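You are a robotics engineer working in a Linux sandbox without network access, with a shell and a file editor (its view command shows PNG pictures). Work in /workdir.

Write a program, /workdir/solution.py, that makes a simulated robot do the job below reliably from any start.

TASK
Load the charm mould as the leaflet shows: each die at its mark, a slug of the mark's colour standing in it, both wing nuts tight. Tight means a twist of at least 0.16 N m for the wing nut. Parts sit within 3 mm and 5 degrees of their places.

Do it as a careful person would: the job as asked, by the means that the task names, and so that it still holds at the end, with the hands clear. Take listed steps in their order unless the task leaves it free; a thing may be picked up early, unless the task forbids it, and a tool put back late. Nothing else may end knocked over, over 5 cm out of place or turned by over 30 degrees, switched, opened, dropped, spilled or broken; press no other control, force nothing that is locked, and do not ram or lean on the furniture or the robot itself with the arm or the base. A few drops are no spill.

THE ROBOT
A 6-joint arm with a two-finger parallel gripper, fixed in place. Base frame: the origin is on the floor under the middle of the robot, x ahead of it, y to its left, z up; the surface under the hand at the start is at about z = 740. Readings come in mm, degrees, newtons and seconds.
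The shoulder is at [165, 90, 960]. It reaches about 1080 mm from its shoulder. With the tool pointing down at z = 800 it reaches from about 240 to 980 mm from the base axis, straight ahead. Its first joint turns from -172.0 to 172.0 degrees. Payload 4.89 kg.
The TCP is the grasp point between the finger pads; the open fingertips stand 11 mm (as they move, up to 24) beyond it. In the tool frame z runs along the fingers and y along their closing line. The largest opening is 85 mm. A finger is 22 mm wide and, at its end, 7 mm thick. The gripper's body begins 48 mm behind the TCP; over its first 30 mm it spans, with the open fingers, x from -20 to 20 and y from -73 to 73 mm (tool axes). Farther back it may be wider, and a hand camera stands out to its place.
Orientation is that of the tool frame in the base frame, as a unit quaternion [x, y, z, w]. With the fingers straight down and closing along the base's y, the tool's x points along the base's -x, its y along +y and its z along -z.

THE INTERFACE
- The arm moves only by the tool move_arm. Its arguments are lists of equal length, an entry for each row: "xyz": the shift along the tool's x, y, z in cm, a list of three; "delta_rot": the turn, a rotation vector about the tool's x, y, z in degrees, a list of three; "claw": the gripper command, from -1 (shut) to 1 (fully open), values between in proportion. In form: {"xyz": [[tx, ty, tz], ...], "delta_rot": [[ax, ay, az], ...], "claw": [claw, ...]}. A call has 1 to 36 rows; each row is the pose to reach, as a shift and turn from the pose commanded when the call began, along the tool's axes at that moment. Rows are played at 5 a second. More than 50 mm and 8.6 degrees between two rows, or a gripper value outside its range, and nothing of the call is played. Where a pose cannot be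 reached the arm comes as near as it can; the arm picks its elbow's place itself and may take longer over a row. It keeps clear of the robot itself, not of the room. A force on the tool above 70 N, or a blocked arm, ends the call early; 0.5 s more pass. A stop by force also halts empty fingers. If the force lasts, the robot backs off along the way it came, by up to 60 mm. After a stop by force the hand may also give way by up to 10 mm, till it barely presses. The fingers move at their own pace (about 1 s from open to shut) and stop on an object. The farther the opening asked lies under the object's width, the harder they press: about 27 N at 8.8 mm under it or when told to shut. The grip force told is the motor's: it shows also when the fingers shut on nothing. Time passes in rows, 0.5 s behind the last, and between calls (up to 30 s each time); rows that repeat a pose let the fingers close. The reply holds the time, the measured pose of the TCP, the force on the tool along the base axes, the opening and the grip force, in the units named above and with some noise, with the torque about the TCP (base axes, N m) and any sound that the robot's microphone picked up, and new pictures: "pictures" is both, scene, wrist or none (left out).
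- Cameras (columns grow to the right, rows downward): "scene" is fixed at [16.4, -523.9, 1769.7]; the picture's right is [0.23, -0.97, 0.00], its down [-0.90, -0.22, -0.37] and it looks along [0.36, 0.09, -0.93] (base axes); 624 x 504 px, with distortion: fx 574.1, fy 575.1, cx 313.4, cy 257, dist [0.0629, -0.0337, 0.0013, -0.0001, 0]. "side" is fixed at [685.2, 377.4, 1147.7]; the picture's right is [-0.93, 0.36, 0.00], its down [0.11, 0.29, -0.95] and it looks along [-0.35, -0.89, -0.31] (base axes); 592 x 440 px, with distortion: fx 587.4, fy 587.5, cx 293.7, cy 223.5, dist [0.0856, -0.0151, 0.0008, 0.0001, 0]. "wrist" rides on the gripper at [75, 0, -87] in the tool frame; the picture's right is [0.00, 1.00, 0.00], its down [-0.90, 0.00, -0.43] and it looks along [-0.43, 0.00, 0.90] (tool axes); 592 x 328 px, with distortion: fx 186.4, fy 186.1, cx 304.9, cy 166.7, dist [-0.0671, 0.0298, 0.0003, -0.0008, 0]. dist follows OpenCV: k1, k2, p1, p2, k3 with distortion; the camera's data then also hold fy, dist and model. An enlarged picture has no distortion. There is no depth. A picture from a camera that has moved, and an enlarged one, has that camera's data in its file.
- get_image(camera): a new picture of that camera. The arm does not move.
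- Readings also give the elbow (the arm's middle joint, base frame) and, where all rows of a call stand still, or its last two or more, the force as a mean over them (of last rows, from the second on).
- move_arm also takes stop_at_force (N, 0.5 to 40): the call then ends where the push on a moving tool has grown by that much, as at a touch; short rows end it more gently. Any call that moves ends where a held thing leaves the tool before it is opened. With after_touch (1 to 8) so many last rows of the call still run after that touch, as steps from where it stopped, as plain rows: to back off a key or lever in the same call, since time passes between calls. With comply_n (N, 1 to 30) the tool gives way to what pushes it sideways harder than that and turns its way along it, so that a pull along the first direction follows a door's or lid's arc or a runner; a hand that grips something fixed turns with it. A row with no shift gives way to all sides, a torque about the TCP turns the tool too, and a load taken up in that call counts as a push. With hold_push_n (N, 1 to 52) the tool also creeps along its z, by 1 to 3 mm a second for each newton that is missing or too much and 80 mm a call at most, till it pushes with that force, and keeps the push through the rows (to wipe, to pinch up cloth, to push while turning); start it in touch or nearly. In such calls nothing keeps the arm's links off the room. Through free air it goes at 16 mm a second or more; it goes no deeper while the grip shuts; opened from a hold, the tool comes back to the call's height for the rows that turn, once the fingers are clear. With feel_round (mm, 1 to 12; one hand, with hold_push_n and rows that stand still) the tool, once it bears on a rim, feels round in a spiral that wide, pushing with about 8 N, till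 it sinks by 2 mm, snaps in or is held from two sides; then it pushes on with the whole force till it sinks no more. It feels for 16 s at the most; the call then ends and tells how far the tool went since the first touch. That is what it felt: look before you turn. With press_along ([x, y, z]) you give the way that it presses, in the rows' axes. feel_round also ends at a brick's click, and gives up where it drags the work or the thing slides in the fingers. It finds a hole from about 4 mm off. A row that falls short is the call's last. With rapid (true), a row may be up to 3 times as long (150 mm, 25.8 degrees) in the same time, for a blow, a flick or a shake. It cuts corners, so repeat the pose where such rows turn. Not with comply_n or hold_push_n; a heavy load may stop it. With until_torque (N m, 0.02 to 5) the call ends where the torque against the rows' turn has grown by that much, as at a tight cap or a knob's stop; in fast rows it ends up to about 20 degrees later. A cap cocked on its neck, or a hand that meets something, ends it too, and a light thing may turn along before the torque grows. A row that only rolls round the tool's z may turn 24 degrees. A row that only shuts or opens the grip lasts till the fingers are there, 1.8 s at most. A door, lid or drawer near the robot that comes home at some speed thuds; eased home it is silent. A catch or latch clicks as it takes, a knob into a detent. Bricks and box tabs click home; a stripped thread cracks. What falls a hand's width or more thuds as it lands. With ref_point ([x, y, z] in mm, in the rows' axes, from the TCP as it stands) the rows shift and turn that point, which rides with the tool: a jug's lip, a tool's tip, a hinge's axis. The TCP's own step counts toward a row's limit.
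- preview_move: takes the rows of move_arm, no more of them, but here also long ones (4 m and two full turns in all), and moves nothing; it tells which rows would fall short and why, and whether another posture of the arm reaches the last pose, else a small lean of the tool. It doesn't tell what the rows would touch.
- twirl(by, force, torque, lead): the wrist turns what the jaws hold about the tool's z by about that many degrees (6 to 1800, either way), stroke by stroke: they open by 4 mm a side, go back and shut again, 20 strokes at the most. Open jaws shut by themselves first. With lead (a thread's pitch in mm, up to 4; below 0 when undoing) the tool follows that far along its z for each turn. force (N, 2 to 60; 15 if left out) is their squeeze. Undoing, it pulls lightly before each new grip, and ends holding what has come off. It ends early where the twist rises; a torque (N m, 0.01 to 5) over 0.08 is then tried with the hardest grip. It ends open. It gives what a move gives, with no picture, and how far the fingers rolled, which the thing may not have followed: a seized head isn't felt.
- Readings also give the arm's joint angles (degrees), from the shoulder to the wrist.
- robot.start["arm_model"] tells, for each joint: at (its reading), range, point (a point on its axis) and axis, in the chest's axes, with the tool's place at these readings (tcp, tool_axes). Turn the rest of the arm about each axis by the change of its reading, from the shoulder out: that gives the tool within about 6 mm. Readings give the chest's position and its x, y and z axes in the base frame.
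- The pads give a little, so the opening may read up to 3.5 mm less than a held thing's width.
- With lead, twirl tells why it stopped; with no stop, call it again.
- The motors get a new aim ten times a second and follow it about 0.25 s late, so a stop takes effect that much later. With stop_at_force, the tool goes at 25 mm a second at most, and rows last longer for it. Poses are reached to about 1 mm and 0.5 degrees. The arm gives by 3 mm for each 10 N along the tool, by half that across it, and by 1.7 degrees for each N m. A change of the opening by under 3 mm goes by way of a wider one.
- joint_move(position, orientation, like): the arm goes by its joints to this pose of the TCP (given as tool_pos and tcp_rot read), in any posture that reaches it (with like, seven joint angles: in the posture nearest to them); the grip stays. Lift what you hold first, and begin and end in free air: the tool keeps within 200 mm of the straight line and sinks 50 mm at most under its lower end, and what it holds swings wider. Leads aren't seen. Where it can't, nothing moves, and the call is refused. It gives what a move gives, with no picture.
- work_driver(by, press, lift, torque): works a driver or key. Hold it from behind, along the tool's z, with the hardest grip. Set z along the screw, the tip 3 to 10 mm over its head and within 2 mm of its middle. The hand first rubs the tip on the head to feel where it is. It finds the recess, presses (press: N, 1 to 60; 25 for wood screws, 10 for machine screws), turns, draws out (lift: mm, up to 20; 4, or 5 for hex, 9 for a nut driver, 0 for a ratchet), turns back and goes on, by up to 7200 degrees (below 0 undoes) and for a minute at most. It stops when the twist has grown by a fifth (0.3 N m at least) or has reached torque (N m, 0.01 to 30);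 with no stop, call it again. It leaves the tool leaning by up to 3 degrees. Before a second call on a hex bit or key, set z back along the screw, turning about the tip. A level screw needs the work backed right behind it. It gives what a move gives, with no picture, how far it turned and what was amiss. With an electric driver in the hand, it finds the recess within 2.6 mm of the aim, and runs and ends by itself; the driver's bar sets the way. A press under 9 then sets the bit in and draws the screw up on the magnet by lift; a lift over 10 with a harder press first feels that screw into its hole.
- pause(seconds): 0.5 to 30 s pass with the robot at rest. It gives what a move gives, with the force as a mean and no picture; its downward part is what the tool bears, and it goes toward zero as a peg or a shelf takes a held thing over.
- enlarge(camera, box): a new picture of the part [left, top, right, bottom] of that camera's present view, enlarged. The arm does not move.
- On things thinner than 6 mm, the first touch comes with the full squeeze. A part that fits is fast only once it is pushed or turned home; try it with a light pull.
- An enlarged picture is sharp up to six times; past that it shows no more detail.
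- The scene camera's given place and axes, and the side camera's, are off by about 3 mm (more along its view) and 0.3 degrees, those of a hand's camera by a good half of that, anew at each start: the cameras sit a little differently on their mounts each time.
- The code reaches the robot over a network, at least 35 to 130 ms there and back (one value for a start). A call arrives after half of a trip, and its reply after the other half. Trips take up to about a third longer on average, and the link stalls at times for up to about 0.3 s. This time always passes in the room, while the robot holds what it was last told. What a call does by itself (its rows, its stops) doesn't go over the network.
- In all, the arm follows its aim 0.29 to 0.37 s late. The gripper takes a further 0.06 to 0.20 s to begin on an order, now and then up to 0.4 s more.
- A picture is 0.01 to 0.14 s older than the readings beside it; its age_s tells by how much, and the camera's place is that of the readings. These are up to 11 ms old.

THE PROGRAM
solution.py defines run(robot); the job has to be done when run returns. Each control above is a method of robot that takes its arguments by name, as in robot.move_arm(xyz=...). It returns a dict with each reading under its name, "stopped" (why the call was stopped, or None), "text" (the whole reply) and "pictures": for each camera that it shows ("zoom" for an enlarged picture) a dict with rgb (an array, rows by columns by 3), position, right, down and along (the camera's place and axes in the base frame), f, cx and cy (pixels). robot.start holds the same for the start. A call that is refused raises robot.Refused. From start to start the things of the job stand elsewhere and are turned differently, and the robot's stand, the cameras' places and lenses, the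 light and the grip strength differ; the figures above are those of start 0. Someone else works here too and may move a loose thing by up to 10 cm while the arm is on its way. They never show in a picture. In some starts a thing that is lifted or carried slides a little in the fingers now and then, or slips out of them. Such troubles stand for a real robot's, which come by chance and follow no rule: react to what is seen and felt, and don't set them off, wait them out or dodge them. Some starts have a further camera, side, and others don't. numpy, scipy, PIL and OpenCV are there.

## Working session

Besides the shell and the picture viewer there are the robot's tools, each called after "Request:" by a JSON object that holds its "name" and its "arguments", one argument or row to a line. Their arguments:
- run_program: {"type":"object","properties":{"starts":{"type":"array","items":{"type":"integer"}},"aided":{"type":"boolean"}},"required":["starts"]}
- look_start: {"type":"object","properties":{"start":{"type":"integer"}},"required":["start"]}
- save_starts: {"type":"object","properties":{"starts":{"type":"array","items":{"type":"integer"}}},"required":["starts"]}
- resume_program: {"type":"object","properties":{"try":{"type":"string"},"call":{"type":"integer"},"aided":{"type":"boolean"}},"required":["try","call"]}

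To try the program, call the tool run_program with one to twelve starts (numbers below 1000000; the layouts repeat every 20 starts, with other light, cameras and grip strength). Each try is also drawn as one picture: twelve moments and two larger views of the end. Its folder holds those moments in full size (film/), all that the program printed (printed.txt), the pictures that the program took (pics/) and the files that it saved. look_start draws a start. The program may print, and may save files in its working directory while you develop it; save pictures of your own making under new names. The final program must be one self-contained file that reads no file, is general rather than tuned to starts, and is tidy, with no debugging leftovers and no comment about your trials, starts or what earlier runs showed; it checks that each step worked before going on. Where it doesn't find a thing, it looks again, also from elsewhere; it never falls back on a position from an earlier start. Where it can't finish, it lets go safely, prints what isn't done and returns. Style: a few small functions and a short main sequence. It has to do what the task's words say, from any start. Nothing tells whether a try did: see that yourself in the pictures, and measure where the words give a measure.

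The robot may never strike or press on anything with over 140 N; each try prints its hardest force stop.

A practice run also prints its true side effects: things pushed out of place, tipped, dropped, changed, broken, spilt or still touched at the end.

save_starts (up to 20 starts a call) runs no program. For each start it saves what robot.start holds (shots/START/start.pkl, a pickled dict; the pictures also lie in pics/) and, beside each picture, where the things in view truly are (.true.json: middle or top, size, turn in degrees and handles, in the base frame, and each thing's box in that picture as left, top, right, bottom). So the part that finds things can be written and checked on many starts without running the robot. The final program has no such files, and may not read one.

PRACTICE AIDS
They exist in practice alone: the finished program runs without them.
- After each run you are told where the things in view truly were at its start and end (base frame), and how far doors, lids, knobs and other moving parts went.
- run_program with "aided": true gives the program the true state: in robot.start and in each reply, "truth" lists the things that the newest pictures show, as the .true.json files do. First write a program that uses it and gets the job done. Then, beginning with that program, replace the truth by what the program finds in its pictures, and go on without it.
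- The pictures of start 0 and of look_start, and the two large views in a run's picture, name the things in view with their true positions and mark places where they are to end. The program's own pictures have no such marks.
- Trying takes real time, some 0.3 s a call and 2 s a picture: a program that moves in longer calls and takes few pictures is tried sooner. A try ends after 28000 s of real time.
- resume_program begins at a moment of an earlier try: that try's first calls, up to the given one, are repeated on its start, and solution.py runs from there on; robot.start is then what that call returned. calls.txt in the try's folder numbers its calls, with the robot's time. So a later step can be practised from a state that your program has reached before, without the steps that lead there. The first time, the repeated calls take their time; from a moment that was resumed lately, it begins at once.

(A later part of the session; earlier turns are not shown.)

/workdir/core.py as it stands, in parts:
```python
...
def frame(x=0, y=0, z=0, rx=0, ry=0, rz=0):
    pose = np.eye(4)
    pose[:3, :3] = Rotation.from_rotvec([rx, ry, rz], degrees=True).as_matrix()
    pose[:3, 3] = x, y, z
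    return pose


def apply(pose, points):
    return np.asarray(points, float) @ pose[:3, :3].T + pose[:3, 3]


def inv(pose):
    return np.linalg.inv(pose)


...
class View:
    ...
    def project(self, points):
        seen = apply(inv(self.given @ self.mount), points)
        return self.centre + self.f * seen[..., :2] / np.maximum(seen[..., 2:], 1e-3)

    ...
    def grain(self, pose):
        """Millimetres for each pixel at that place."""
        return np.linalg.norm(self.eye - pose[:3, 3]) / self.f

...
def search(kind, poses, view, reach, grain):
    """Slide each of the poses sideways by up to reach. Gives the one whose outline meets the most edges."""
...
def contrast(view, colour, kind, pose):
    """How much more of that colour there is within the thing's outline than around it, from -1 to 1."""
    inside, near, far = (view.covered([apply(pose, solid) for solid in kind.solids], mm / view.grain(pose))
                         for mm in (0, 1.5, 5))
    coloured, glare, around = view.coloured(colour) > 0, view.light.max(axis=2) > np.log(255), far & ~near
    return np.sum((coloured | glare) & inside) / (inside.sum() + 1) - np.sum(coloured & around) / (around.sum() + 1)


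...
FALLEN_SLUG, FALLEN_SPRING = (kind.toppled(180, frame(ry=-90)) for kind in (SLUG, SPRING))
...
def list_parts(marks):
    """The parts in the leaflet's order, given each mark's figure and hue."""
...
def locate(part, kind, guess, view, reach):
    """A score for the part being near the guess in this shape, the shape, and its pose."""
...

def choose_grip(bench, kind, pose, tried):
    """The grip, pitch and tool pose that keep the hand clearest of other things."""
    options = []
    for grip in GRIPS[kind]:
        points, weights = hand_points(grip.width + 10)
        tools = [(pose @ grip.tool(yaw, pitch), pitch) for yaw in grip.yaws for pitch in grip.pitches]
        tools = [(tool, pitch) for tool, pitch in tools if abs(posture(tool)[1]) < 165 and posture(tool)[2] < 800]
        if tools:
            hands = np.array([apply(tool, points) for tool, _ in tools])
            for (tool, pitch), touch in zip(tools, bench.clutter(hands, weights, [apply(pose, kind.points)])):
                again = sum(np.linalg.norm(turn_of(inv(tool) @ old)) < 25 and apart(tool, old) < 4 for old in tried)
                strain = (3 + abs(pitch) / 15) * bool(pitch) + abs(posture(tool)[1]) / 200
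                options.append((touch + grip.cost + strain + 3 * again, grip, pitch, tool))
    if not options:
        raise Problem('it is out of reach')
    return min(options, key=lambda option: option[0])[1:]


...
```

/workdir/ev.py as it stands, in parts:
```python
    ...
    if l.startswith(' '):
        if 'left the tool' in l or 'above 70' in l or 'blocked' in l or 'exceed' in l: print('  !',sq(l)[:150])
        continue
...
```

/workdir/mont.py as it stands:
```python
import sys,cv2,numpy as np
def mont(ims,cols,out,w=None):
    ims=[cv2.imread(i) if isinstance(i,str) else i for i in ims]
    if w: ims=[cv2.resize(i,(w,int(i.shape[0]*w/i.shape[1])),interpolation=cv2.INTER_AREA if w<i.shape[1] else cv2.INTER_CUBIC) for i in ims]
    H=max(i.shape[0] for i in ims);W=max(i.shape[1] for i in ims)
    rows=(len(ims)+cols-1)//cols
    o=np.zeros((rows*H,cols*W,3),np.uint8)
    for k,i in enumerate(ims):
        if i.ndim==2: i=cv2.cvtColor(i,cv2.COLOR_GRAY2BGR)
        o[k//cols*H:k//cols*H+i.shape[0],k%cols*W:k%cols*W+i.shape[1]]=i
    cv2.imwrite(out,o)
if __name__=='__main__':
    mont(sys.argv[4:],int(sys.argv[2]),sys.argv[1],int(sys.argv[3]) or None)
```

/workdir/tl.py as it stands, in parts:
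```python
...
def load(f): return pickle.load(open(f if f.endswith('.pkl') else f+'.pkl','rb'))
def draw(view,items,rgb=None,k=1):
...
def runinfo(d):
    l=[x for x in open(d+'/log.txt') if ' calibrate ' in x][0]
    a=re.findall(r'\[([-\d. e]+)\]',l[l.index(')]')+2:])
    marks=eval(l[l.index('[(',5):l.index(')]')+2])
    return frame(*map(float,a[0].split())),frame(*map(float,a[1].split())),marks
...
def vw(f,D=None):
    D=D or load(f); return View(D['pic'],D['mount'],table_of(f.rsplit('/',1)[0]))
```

```bash
cd /workdir; for s in 302 303 306 309 312 313; do echo == $s; grep -h "EXP\|GIVE" runs/025_start$s/log.txt | sed 's/EXP dropped//; s/\.0//g; s/, /,/g' | cut -c1-150; done; python3 mont.py v/a.png 3 520 $(ls runs/025_*/k*giveup*.jpg)
```

```text
== 302
[54]  flower die seat [([-50,1,31],14,-30)]
[121] GIVE UP the flower die was not found [([-50,1,31],14,-30)]
[142]  star die table [([158,-159,21],90,170)]
[241]  heart die near [([41,10,37],31,25)]
[293] GIVE UP the heart die was not found [([41,10,37],31,25)]
[310]  slug for the star table []
[393]  press bar table [([176,-124,9],0,-180)]
[456]  left spring near [([-50,162,9],90,-169)]
[770] GIVE UP the right spring was not found [([-102,6,100],4,25),([-101,6,75],4,-21)]
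== 303
[55]  flower die table [([-184,-143,11],180,-87)]
[239]  heart die seat [([56,7,25],0,0)]
[271]  slug for the flower near [([-35,-2,47],0,96)]
[351]  slug for the star near [([-54,8,41],0,-113),([27,-19,31],0,166)]
[449]  slug for the heart near [([-54,8,41],0,-113),([2,7,41],0,2),([73,-152,7],90,-179)]
[552]  press bar table [([-219,-181,9],0,38)]
[621]  left spring table [([-465,-91,9],90,62)]
[718] GIVE UP the right spring was not found [([-99,9,82],0,-22),([-465,-91,9],90,62)]
[762]  right wing nut near [([-99,7,113],0,85)]
== 306
[52]  flower die seat [([-56,8,25],0,0)]
[82]  star die near [([-7,-73,21],90,11)]
[170]  heart die near [([47,9,30],12,-12)]
[226] GIVE UP the heart die was not found [([47,9,30],12,-12)]
[250]  slug for the flower near [([-3,-8,47],0,-137)]
[336]  slug for the star seat [([-56,8,41],0,73),([-0,4,40],72,49)]
[412] GIVE UP the slug for the star was not found [([-56,8,41],0,73),([-0,4,40],72,49)]
[517] GIVE UP the slug for the flower was not found [([-57,7,41],1,73),([-0,6,40],75,44)]
== 309
[81]  star die near [([5,30,31],180,-39)]
[341]  slug for the flower near [([58,10,37],90,-48)]
[460]  slug for the star near [([-55,8,41],0,2),([-28,-85,7],90,-180)]
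[644]  left spring near [([-87,79,9],90,-175)]
[741] GIVE UP the right spring was not found [([-87,79,9],90,-175),([-100,8,82],0,-87)]
[759]  left wing nut near [([-52,13,80],0,-5)]
[884] GIVE UP the right wing nut was not found [([-100,8,113],0,-95),([-51,13,80],0,-5)]
== 312
[108]  star die table [([-57,-200,11],180,-27)]
[316]  slug for the flower near [([12,16,43],90,-61)]
[513]  slug for the heart seat [([-56,7,41],0,133),([0,7,41],180,-171),([57,6,41],0,-101)]
[606]  left spring near [([-57,6,82],0,120)]
[695]  right spring table [([-100,8,82],0,94),([20,-139,12],180,-13)]
[761]  left wing nut near [([-56,-1,80],0,175)]
[869] GIVE UP the right wing nut was not found [([-100,8,113],0,-95),([-55,-1,80],0,175)]
== 313
[180]  slug for the star seat [([-57,7,41],0,39),([66,84,7],90,30)]
[262]  slug for the heart table [([-57,7,41],0,39),([-1,7,41],0,-67),([-12,-225,7],90,-123)]
[360]  press bar near [([1,109,9],180,177)]
[533]  left spring near [([-81,15,82],0,-145)]
[771]  right spring table [([-273,-273,9],90,97),([-100,6,82],0,148)]
[826] GIVE UP the right spring was not found [([-273,-273,9],90,97),([-100,6,82],0,148)]
[847]  left wing nut table []
[918]  right wing nut seat [([99,7,113],0,175),([-101,6,113],0,84)]
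[997] GIVE UP the right wing nut was not found [([99,7,113],0,175),([-101,6,113],0,84)]
```

View /workdir/v/a.png

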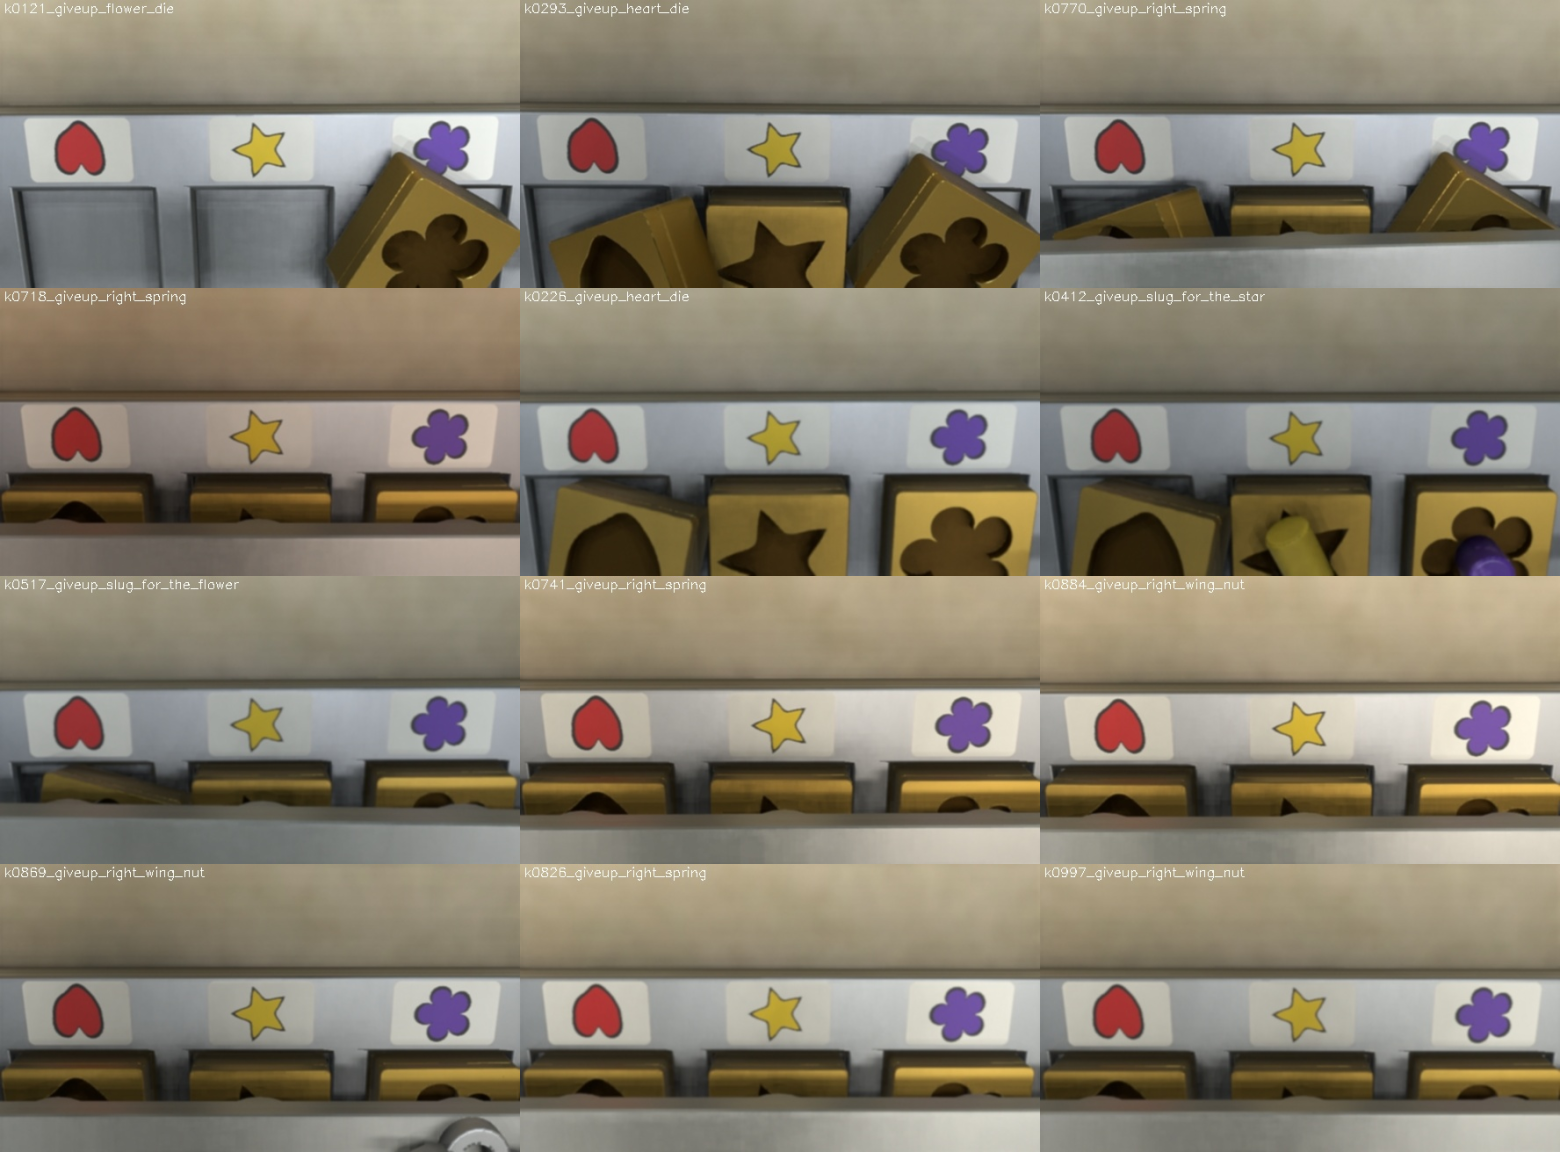

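```bash
cd /workdir; cat > t31.py <<'EOF'
"real slips: when and where, and how the part was next found"
from tl import *
for d in sorted(glob.glob('runs/01[5-9]_*')+glob.glob('runs/02[3-9]_*')+glob.glob('runs/03*')):
    try: L=open(d+'/log.txt').read().splitlines(); M=runinfo(d)[0]
    except Exception: continue
    t0=0; k=''
    for i,l in enumerate(L):
        if 'choose_grip' in l: k=l.split()[2]; at=re.search(r'at \[(.*?)\]',l)
        if '] take ' in l: t0=float(re.search(r' t([\d.]+) ',L[i-1])[1])
        if 'left the tool' in l:
            p=eval(re.search(r't[\d.]+ (\[.*?\])',l)[1]); t=float(re.search(r' t([\d.]+) ',l)[1])
            nx=next((x for x in L[i:] if re.match(r'\[\d+\] find ',x)),''); nc=next((x for x in L[i:] if 'choose_grip' in x),'')
            g=lambda s:re.sub(' +',' ',(re.search(r'at \[(.*?)\]',s) or ['',''])[1]).replace('.','')
            print(d[5:],k,f'{t-t0:.1f}s',apply(inv(M),p).round().astype(int),'from',g(at[0]) if at else '','->',nc.split()[2] if nc else '',g(nc))
EOF
python3 t31.py
```

```text
015_start40 wing 949.8s [ 99   9 129] from  -3 -116 -0 ->  
015_start40 wing 951.8s [100  11 150] from  -3 -116 -0 ->  
015_start40 wing 952.5s [100  11 151] from  -3 -116 -0 ->  
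015_start56 wing 867.8s [100   9 153] from  -1 -119 0 ->  
015_start59 flower 82.8s [-82 123 186] from -83 125 0 -> flower -66 140 0
015_start59 star 187.6s [-106 -145   52] from -106 -144 0 -> star -106 -144 0Traceback (most recent call last):
  File "/workdir/t31.py", line 9, in <module>
    if '] take ' in l: t0=float(re.search(r' t([\d.]+) ',L[i-1])[1])
                                ~~~~~~~~~~~~~~~~~~~~~~~~~~~~~~~~^^^
TypeError: 'NoneType' object is not subscriptable
```

```bash
cd /workdir; sed -i "s/        if '\] take ' in l: t0=.*/        if '] take None' in l: t0=float(re.search(r' t([\\\\d.]+) ',L[i-1])[1])/; s/01\[5-9\]_/01[6-9]_/" t31.py; python3 t31.py
```

```text
017_start68 BAR 2.3s [ 30 148  52] from  25 148 -0 -> BAR  25 150 -0
017_start74 DIE 3.4s [-265 -157  186] from -264 -160 -1 ->  
018_start82 FALLEN_DIE 6.3s [  1 -58 250] from  25 -115 0 -> FALLEN_DIE  6 -73 0
018_start82 DIE 3.7s [-136 -163  186] from -139 -161 0 -> DIE  -66 -169 0
018_start82 SPRING 2.4s [ 51  -2 153] from 51 1 70 -> SPRING 257 183 0
018_start82 SPRING 6.6s [  57 -163  185] from 51 -1 70 -> SPRING  206 -179 0
018_start86 FALLEN_DIE 3.9s [  60 -115  186] from  61 -115 -0 -> FLIPPED_DIE  118 -115 -0
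018_start86 FALLEN_DIE 3.9s [  38 -115  184] from  26 -115 -0 -> DIE  -56 -197 -0
018_start86 DIE 3.5s [ -70 -116  184] from  -68 -114 -0 -> DIE  -89 -124 -0
018_start86 SLUG 3.9s [244 -26 183] from 263 -19 -0 -> FALLEN_SLUG 254 -23 -0
018_start86 FALLEN_SLUG 19.8s [ -77 -115   63] from 254 -23 -0 -> SLUG -106 -117 -0
019_start100 NUT 12.0s [ 200 -114  145] from 297 222 -0 -> NUT  223 -115 -0
019_start103 DIE 3.5s [-185  -90  185] from -184 -89 -0 -> DIE -197 -54 -0
019_start74 DIE 3.4s [-239   62  183] from -241 62 -1 -> DIE -238 63 -1
019_start74 DIE 6.6s [-207  -82  184] from -238 63 -1 -> FLIPPED_DIE -142 -280 -1
019_start74 FALLEN_DIE 10.4s [-100 -164  147] from -209 -166 -1 -> DIE  -53 -163 -1
019_start74 DIE 2.3s [ -53 -162   52] from  -53 -163 -1 -> DIE  -54 -162 -1
019_start79 DIE 3.7s [-124   94  184] from -126 95 1 -> FLIPPED_DIE -180 76 1
019_start79 DIE 2.4s [-105 -145   59] from -106 -144 1 -> DIE -104 -141 1
023_start3 BAR 3.2s [ 98 154 150] from  -1 152 0 ->  
025_start302 FALLEN_SPRING 4.5s [-46 150 184] from -50 162 0 -> FALLEN_SPRING -85 154 0
025_start309 DIE 3.9s [-217  -13  186] from -216 -14 0 -> FALLEN_DIE -243 -19 0
025_start309 FALLEN_DIE 4.7s [-258  -22  186] from -243 -19 0 -> FLIPPED_DIE -327 80 0
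025_start312 DIE 3.7s [-239 -100  185] from -238 -101 0 -> DIE -207 54 0
025_start312 FLIPPED_DIE 3.9s [ -52 -177  186] from  -57 -200 0 -> DIE  -44 -111 0
025_start312 DIE 2.0s [-155  183   52] from -155 183 0 -> DIE -155 183 0
025_start312 DIE 2.7s [-155  182   54] from -155 183 0 -> DIE -156 182 0
025_start312 SLUG 5.7s [ -6  62 184] from -6 81 0 -> FALLEN_SLUG -99 209 0
025_start312 BAR 3.2s [190  21 185] from 189 14 0 -> BAR 190 14 0
025_start313 FLIPPED_BAR 12.9s [-236 -116  396] from  2 109 -0 -> FLIPPED_BAR -321 -62 -0
025_start313 BAR 3.9s [ -65 -159  185] from  -61 -165 -0 -> BAR  -61 -202 -0
```

```bash
cd /workdir; for a in "303 660 718" "309 680 741" "313 775 826"; do set -- $a; echo == $1; awk -v a=$2 -v b=$3 '{n=$1; gsub(/[\[\]]/,"",n); if (n+0>=a && n+0<=b) print}' runs/025_start$1/log.txt | grep look_closely | sed 's/look_closely right spring//; s/  */ /g' | cut -c1-150; done
```

```text
== 303
[680] None SPRING [598.1 134.71 752. 0. 0. 169.82] sc [0.47, 0.45] truth flower die d=[38.56 33.23 -0.45] yaw -0.2 tilt 0 est 0.0 cpu 0.3
[681] None SPRING [598.11 134.72 752. 0. 0. 169.82] sc [0.47, 0.46] truth flower die d=[38.58 33.23 -0.45] yaw -0.2 tilt 0 est 0.0 cpu 0.3
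[682] None SPRING [592.76 136.46 760. 0. 0. 168.47] sc [0.5, 0.4] truth flower die d=[33.22 34.98 7.55] yaw 0.5 tilt 0 est 0.0 cpu 0.3
[685] None FALLEN_SPRING [595.96 220.53 740. 0. 0. 151.34] sc [0.42, 0.57] truth die spring d=[ 35.42 75.04 -72. ] yaw 83.3 tilt 0 est 0.0 cpu 0.4
[692] None FALLEN_SPRING [576.81 164.52 760. 0. 0. 53.6 ] sc [0.44, 0.46] truth die spring d=[ 16.27 19.03 -52. ] yaw -14.4 tilt 0 est 0.0 cpu 0.3
[693] None FALLEN_SPRING [578.91 166.53 752. 0. 0. 130.2 ] sc [0.4, 0.5] truth die spring d=[ 18.37 21.04 -60. ] yaw 62.2 tilt 0 est 0.0 cpu 0.3
[694] None FALLEN_SPRING [579.3 166.82 752. 0. 0. 130.56] sc [0.4, 0.52] truth die spring d=[ 18.75 21.34 -60. ] yaw 62.6 tilt 0 est 0.0 cpu 0.3
[711] None FALLEN_SPRING [460.13 508.16 740. 0. 0. 60.98] sc [0.31, 0.66] truth die spring d=[ 0.57 -2.33 1. ] yaw 89.0 tilt 90 est 0.0 cpu 0.4
[714] None FALLEN_SPRING [458.98 510.07 740. 0. 0. 61.3 ] sc [0.4, 0.71] truth die spring d=[-0.57 -0.41 1. ] yaw 89.3 tilt 90 est 0.0 cpu 0.3
== 309
[694] None FALLEN_SPRING [ 684.28 -375.63 740. 0. 0. 105.04] sc [0.45, 0.55] truth die spring d=[38.38 83.77 0.95] yaw 55.0 tilt 90 est 0.0 cpu 0.4
[695] None FALLEN_SPRING [ 643.23 -461.14 740. 0. 0. -40.08] sc [0.34, 0.59] truth die spring d=[-2.67 -1.75 0.95] yaw 89.9 tilt 90 est 0.0 cpu 0.4
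[698] None FALLEN_SPRING [ 645.29 -459.18 740. 0. 0. 140.31] sc [0.4, 0.73] truth die spring d=[-0.62 0.21 0.95] yaw -89.7 tilt 90 est 0.0 cpu 0.4
[701] None SPRING [ 635.04 -447.77 740. 0. 0. 0. ] sc [0.42, 0.36] truth die spring d=[-10.87 11.62 3.5 ] yaw 0.0 tilt 90 est 0.0 cpu 0.3
[702] None FALLEN_SPRING [ 618.89 -428.6 760. -0. -0. -147.13] sc [0.48, 0.61] truth flower die d=[45.99 1.8 4.96] yaw -12.1 tilt 0 est 0.0 cpu 0.4
[703] None FALLEN_SPRING [ 621.45 -432.59 752. -0. -0. -147.27] sc [0.43, 0.65] truth die spring d=[-24.45 26.81 12.96] yaw -17.3 tilt 90 est 0.0 cpu 
[706] None FALLEN_SPRING [ 643.95 -461.68 740. 0. 0. 139.27] sc [0.31, 0.62] truth die spring d=[-1.95 -2.28 0.96] yaw 89.3 tilt 90 est 0.0 cpu 0.3
[711] None FALLEN_SPRING [ 644.36 -460.52 740. 0. 0. 139.78] sc [0.43, 0.67] truth die spring d=[-1.54 -1.12 0.96] yaw 89.8 tilt 90 est 0.0 cpu 0.3
[714] None FALLEN_SPRING [ 644.14 -460.08 740. 0. 0. 139.17] sc [0.4, 0.76] truth die spring d=[-1.76 -0.68 0.96] yaw 89.2 tilt 90 est 0.0 cpu 0.3
[715] None FALLEN_SPRING [ 630.81 -400.08 752. 0. 0. 177.01] sc [0.44, 0.55] truth die spring d=[-15.09 59.32 12.96] yaw -53.0 tilt 90 est 0.0 cpu 0.3
[716] None FALLEN_SPRING [ 630.79 -400.05 752. 0. 0. 177.47] sc [0.44, 0.55] truth die spring d=[-15.11 59.35 12.96] yaw -52.5 tilt 90 est 0.0 cpu 0.4
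[723] None SPRING [ 651.4 -459.35 740. 0. 0. 140.49] sc [0.46, 0.36] truth die spring d=[5.49 0.05 3.51] yaw 0.5 tilt 90 est 0.0 cpu 0.3
[726] None FALLEN_SPRING [ 644.64 -459.02 740. 0. 0. 140.68] sc [0.48, 0.77] truth die spring d=[-1.26 0.38 0.96] yaw -89.3 tilt 90 est 0.0 cpu 0.4
== 313
[785] None SPRING [592.22 86.95 760. 0. 0. 166.7 ] sc [0.51, 0.49] truth flower die d=[30.83 35.24 7.51] yaw -0.3 tilt 0 est 0.0 cpu 0.3
[786] None FALLEN_SPRING [ 596.37 83.58 752. -0. -0. -103.17] sc [0.4, 0.46] truth flower die d=[34.98 31.87 -3.04] yaw -13.2 tilt 0 est 0.0 cpu 0.3
[789] None SPRING [601.26 177.62 740. 0. 0. 60.37] sc [0.52, 0.45] truth die spring d=[ 40.87 82.9 -69.49] yaw 0.4 tilt 0 est 0.0 cpu 0.4
[796] None FALLEN_SPRING [577.22 110.91 760. 0. 0. 42.1 ] sc [0.44, 0.5] truth die spring d=[ 16.84 16.2 -52.04] yaw -15.9 tilt 0 est 0.0 cpu 0.3
[797] None FALLEN_SPRING [280.71 266.93 740. 0. 0. -83.71] sc [0.47, 0.73] truth die spring d=[-0.68 -0.78 0.96] yaw 89.3 tilt 90 est 0.0 cpu 0.3
[798] None FALLEN_SPRING [579.04 113.57 752. 0. 0. 43.35] sc [0.5, 0.55] truth flower die d=[17.65 61.86 -3.04] yaw -46.6 tilt 0 est 0.0 cpu 0.3
[807] None FALLEN_SPRING [281.13 266.79 740. 0. 0. 96.77] sc [0.36, 0.61] truth die spring d=[-0.25 -0.92 0.96] yaw 89.8 tilt 90 est 0.0 cpu 0.3
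[816] None FALLEN_SPRING [281.58 266.66 740. 0. 0. 96.77] sc [0.41, 0.64] truth die spring d=[ 0.19 -1.05 0.96] yaw 89.8 tilt 90 est 0.0 cpu 0.2
```

```bash
cd /workdir; cat > t32.py <<'EOF'
from tl import *
ps=list_parts([('flower',75),('star',-85),('heart',8)]); p=ps[7]; V=[]
for f in sorted(glob.glob('runs/025*/k*close*spring.pkl')+glob.glob('runs/018*/k*close*spring.pkl')):
    D=load(f); g=D['pose']; T=[t for t in D['truth'] if 'spring' in t['name'] and np.linalg.norm(t['centre'][:2]-g[:2,3])<8 and t['tilt']==90 and t['centre'][2]<752]
    if T and g[2,3]<745: V.append((f,vw(f,D),g,T[0]))
pickle.dump(V,open('t32.pk','wb')); ims=[]
for f,v,g,t in V:
    s,k,P=locate(p,FALLEN_SPRING,frame(*g[:3,3]),v,12); c=contrast(v,p.colour,k,P)
    im=draw(v,[(k,P,f'{s:.2f} c{c:.2f}')]); u,w=np.int32(v.project(apply(P,[0,0,10]))); h=int(26/v.grain(P))
    im=cv2.copyMakeBorder(im,300,300,300,300,0)[w+300-h:w+300+h,u+300-h:u+300+h]; ims.append(cv2.resize(im,(220,220)))
print(len(ims)); ims=(ims+[ims[0]*0]*28)[:28]
cv2.imwrite('v/a.png',np.vstack([np.hstack(ims[i:i+7]) for i in range(0,28,7)]))
EOF
python3 t32.py
```

```text
38
```

View /workdir/v/a.png

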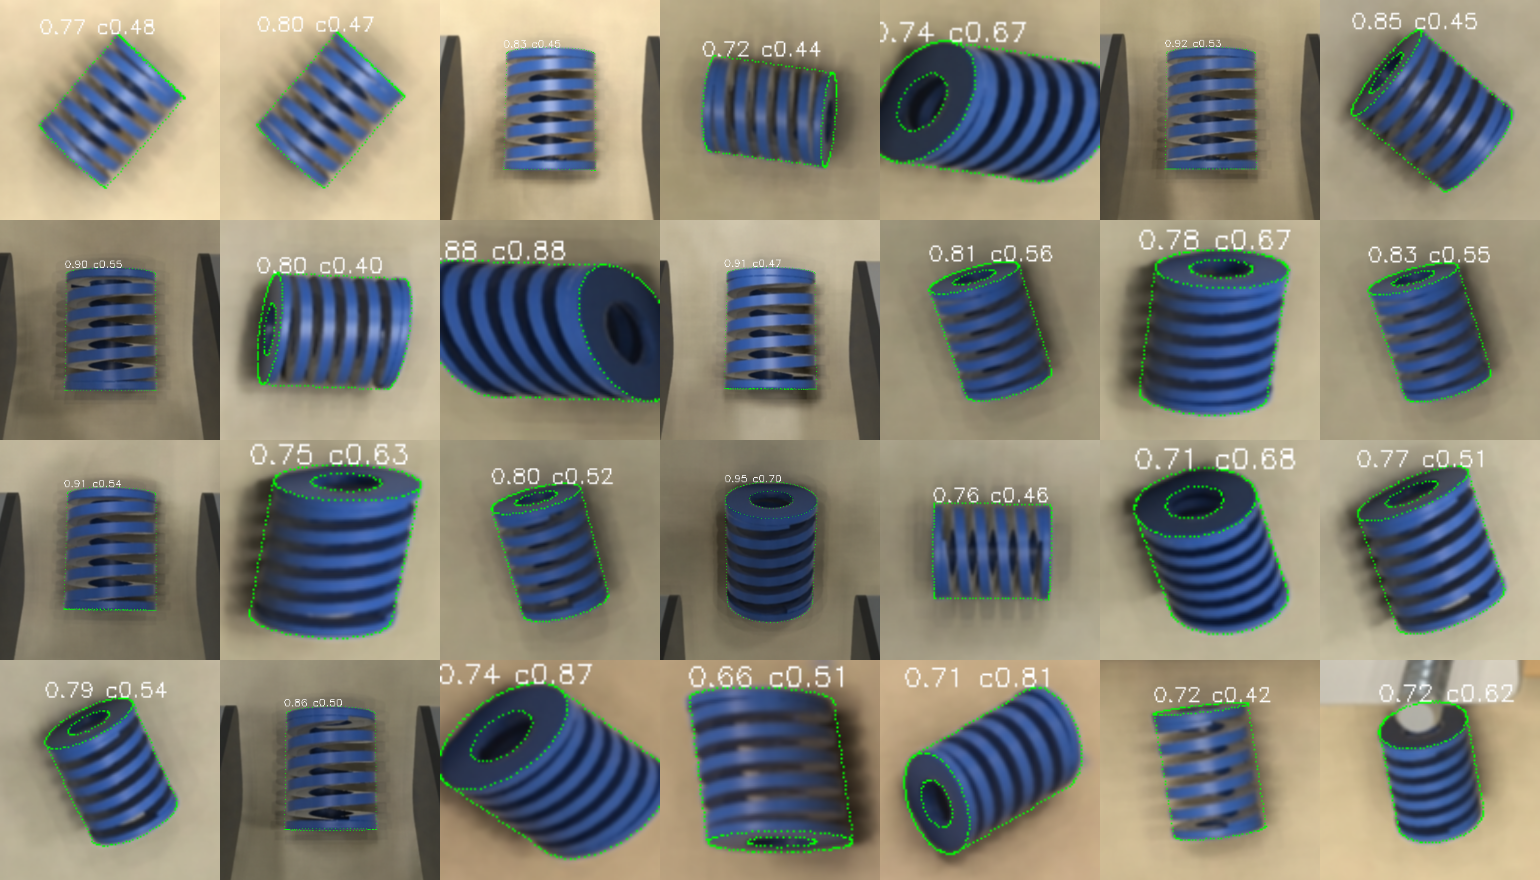

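```bash
cd /workdir; cat > t33.py <<'EOF'
"slug offsets from the dies over time"
from tl import *
import sys
for d in sys.argv[1:]:
    M=runinfo(d)[0]; last={}; out=[]
    for f in sorted(glob.glob(d+'/k*.pkl')):
        D=load(f)
        for t in D['truth']:
            if 'slug' in t['name'] and abs(t['centre'][2]-781)<2:
                c=apply(inv(M),np.array(t['centre'])+D['offset']); k=int(round(c[0]/56)); o=c[:2]-[56*k,7]
                if k not in last or np.linalg.norm(o-last[k])>1.1: last[k]=o; out.append(f"{f.split('/')[-1][1:-4]}:{k}:{o.round(1)}")
    print(d,*out,sep='\n   ')
EOF
python3 t33.py runs/025_start{302,303,313,312} runs/019_start{74,101} | cut -c1-100
```

```text
runs/025_start302
   0369_seat_slug_for_the_star:0:[ 0.6 -0.2]
   0659_held_SPRING:0:[ 1.6 -1.2]
   0669_held_SPRING:0:[ 2.6 -0.2]
   0674_held_SPRING:0:[3.6 0.8]
runs/025_start303
   0334_seat_slug_for_the_flower:-1:[1.2 0.3]
   0431_seat_slug_for_the_star:0:[ 2.2 -0.9]
   0530_seat_slug_for_the_heart:1:[ 0.2 -0.1]
runs/025_start313
   0165_seat_slug_for_the_flower:-1:[-0.4  0.1]
   0246_seat_slug_for_the_star:0:[-0.4  0.2]
   0339_seat_slug_for_the_heart:1:[-0.4  0.3]
   0570_held_SPRING:1:[-1.4  2.3]
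   0575_held_SPRING:-1:[-0.4 -1.9]
   0575_held_SPRING:0:[-1.4  1.2]
   0580_held_SPRING:-1:[ 0.7 -3.9]
   0585_held_SPRING:0:[-0.4  2.2]
   0597_held_SPRING:-1:[-0.4 -2.9]
   0597_held_SPRING:0:[-2.4  3.2]
   0597_held_SPRING:1:[-2.4  3.3]
   0616_held_SPRING:0:[-3.4  2.2]
   0621_held_SPRING:-1:[ 0.6 -3.9]
   0621_held_SPRING:0:[-2.4  3.2]
   0633_held_SPRING:-1:[ 0.6 -1.9]
   0633_held_SPRING:0:[-3.4  4.2]
   0643_held_SPRING:-1:[-0.4 -2.9]
   0663_held_SPRING:1:[-4.4  3.3]
   0891_close_right_wing_nut:0:[-3.4  2.2]
runs/025_start312
   0387_seat_slug_for_the_flower:-1:[ 0.6 -1.2]
   0497_seat_slug_for_the_star:0:[ 0.6 -0.1]
   0513_drop_slug_for_the_heart:1:[ 1.6 -1. ]
runs/019_start74
   0300_seat_slug_for_the_flower:-1:[0.1 1.2]
   0334_seat_slug_for_the_star:0:[-0.8 -0.3]
   0361_seat_slug_for_the_heart:1:[-0.2  1.1]
   0609_close_right_wing_nut:0:[-0.8  1.2]
runs/019_start101
   0165_seat_slug_for_the_flower:-1:[0.7 0.4]
   0199_seat_slug_for_the_star:0:[ 0.5 -0.4]
   0239_seat_slug_for_the_heart:1:[1.1 1. ]
```

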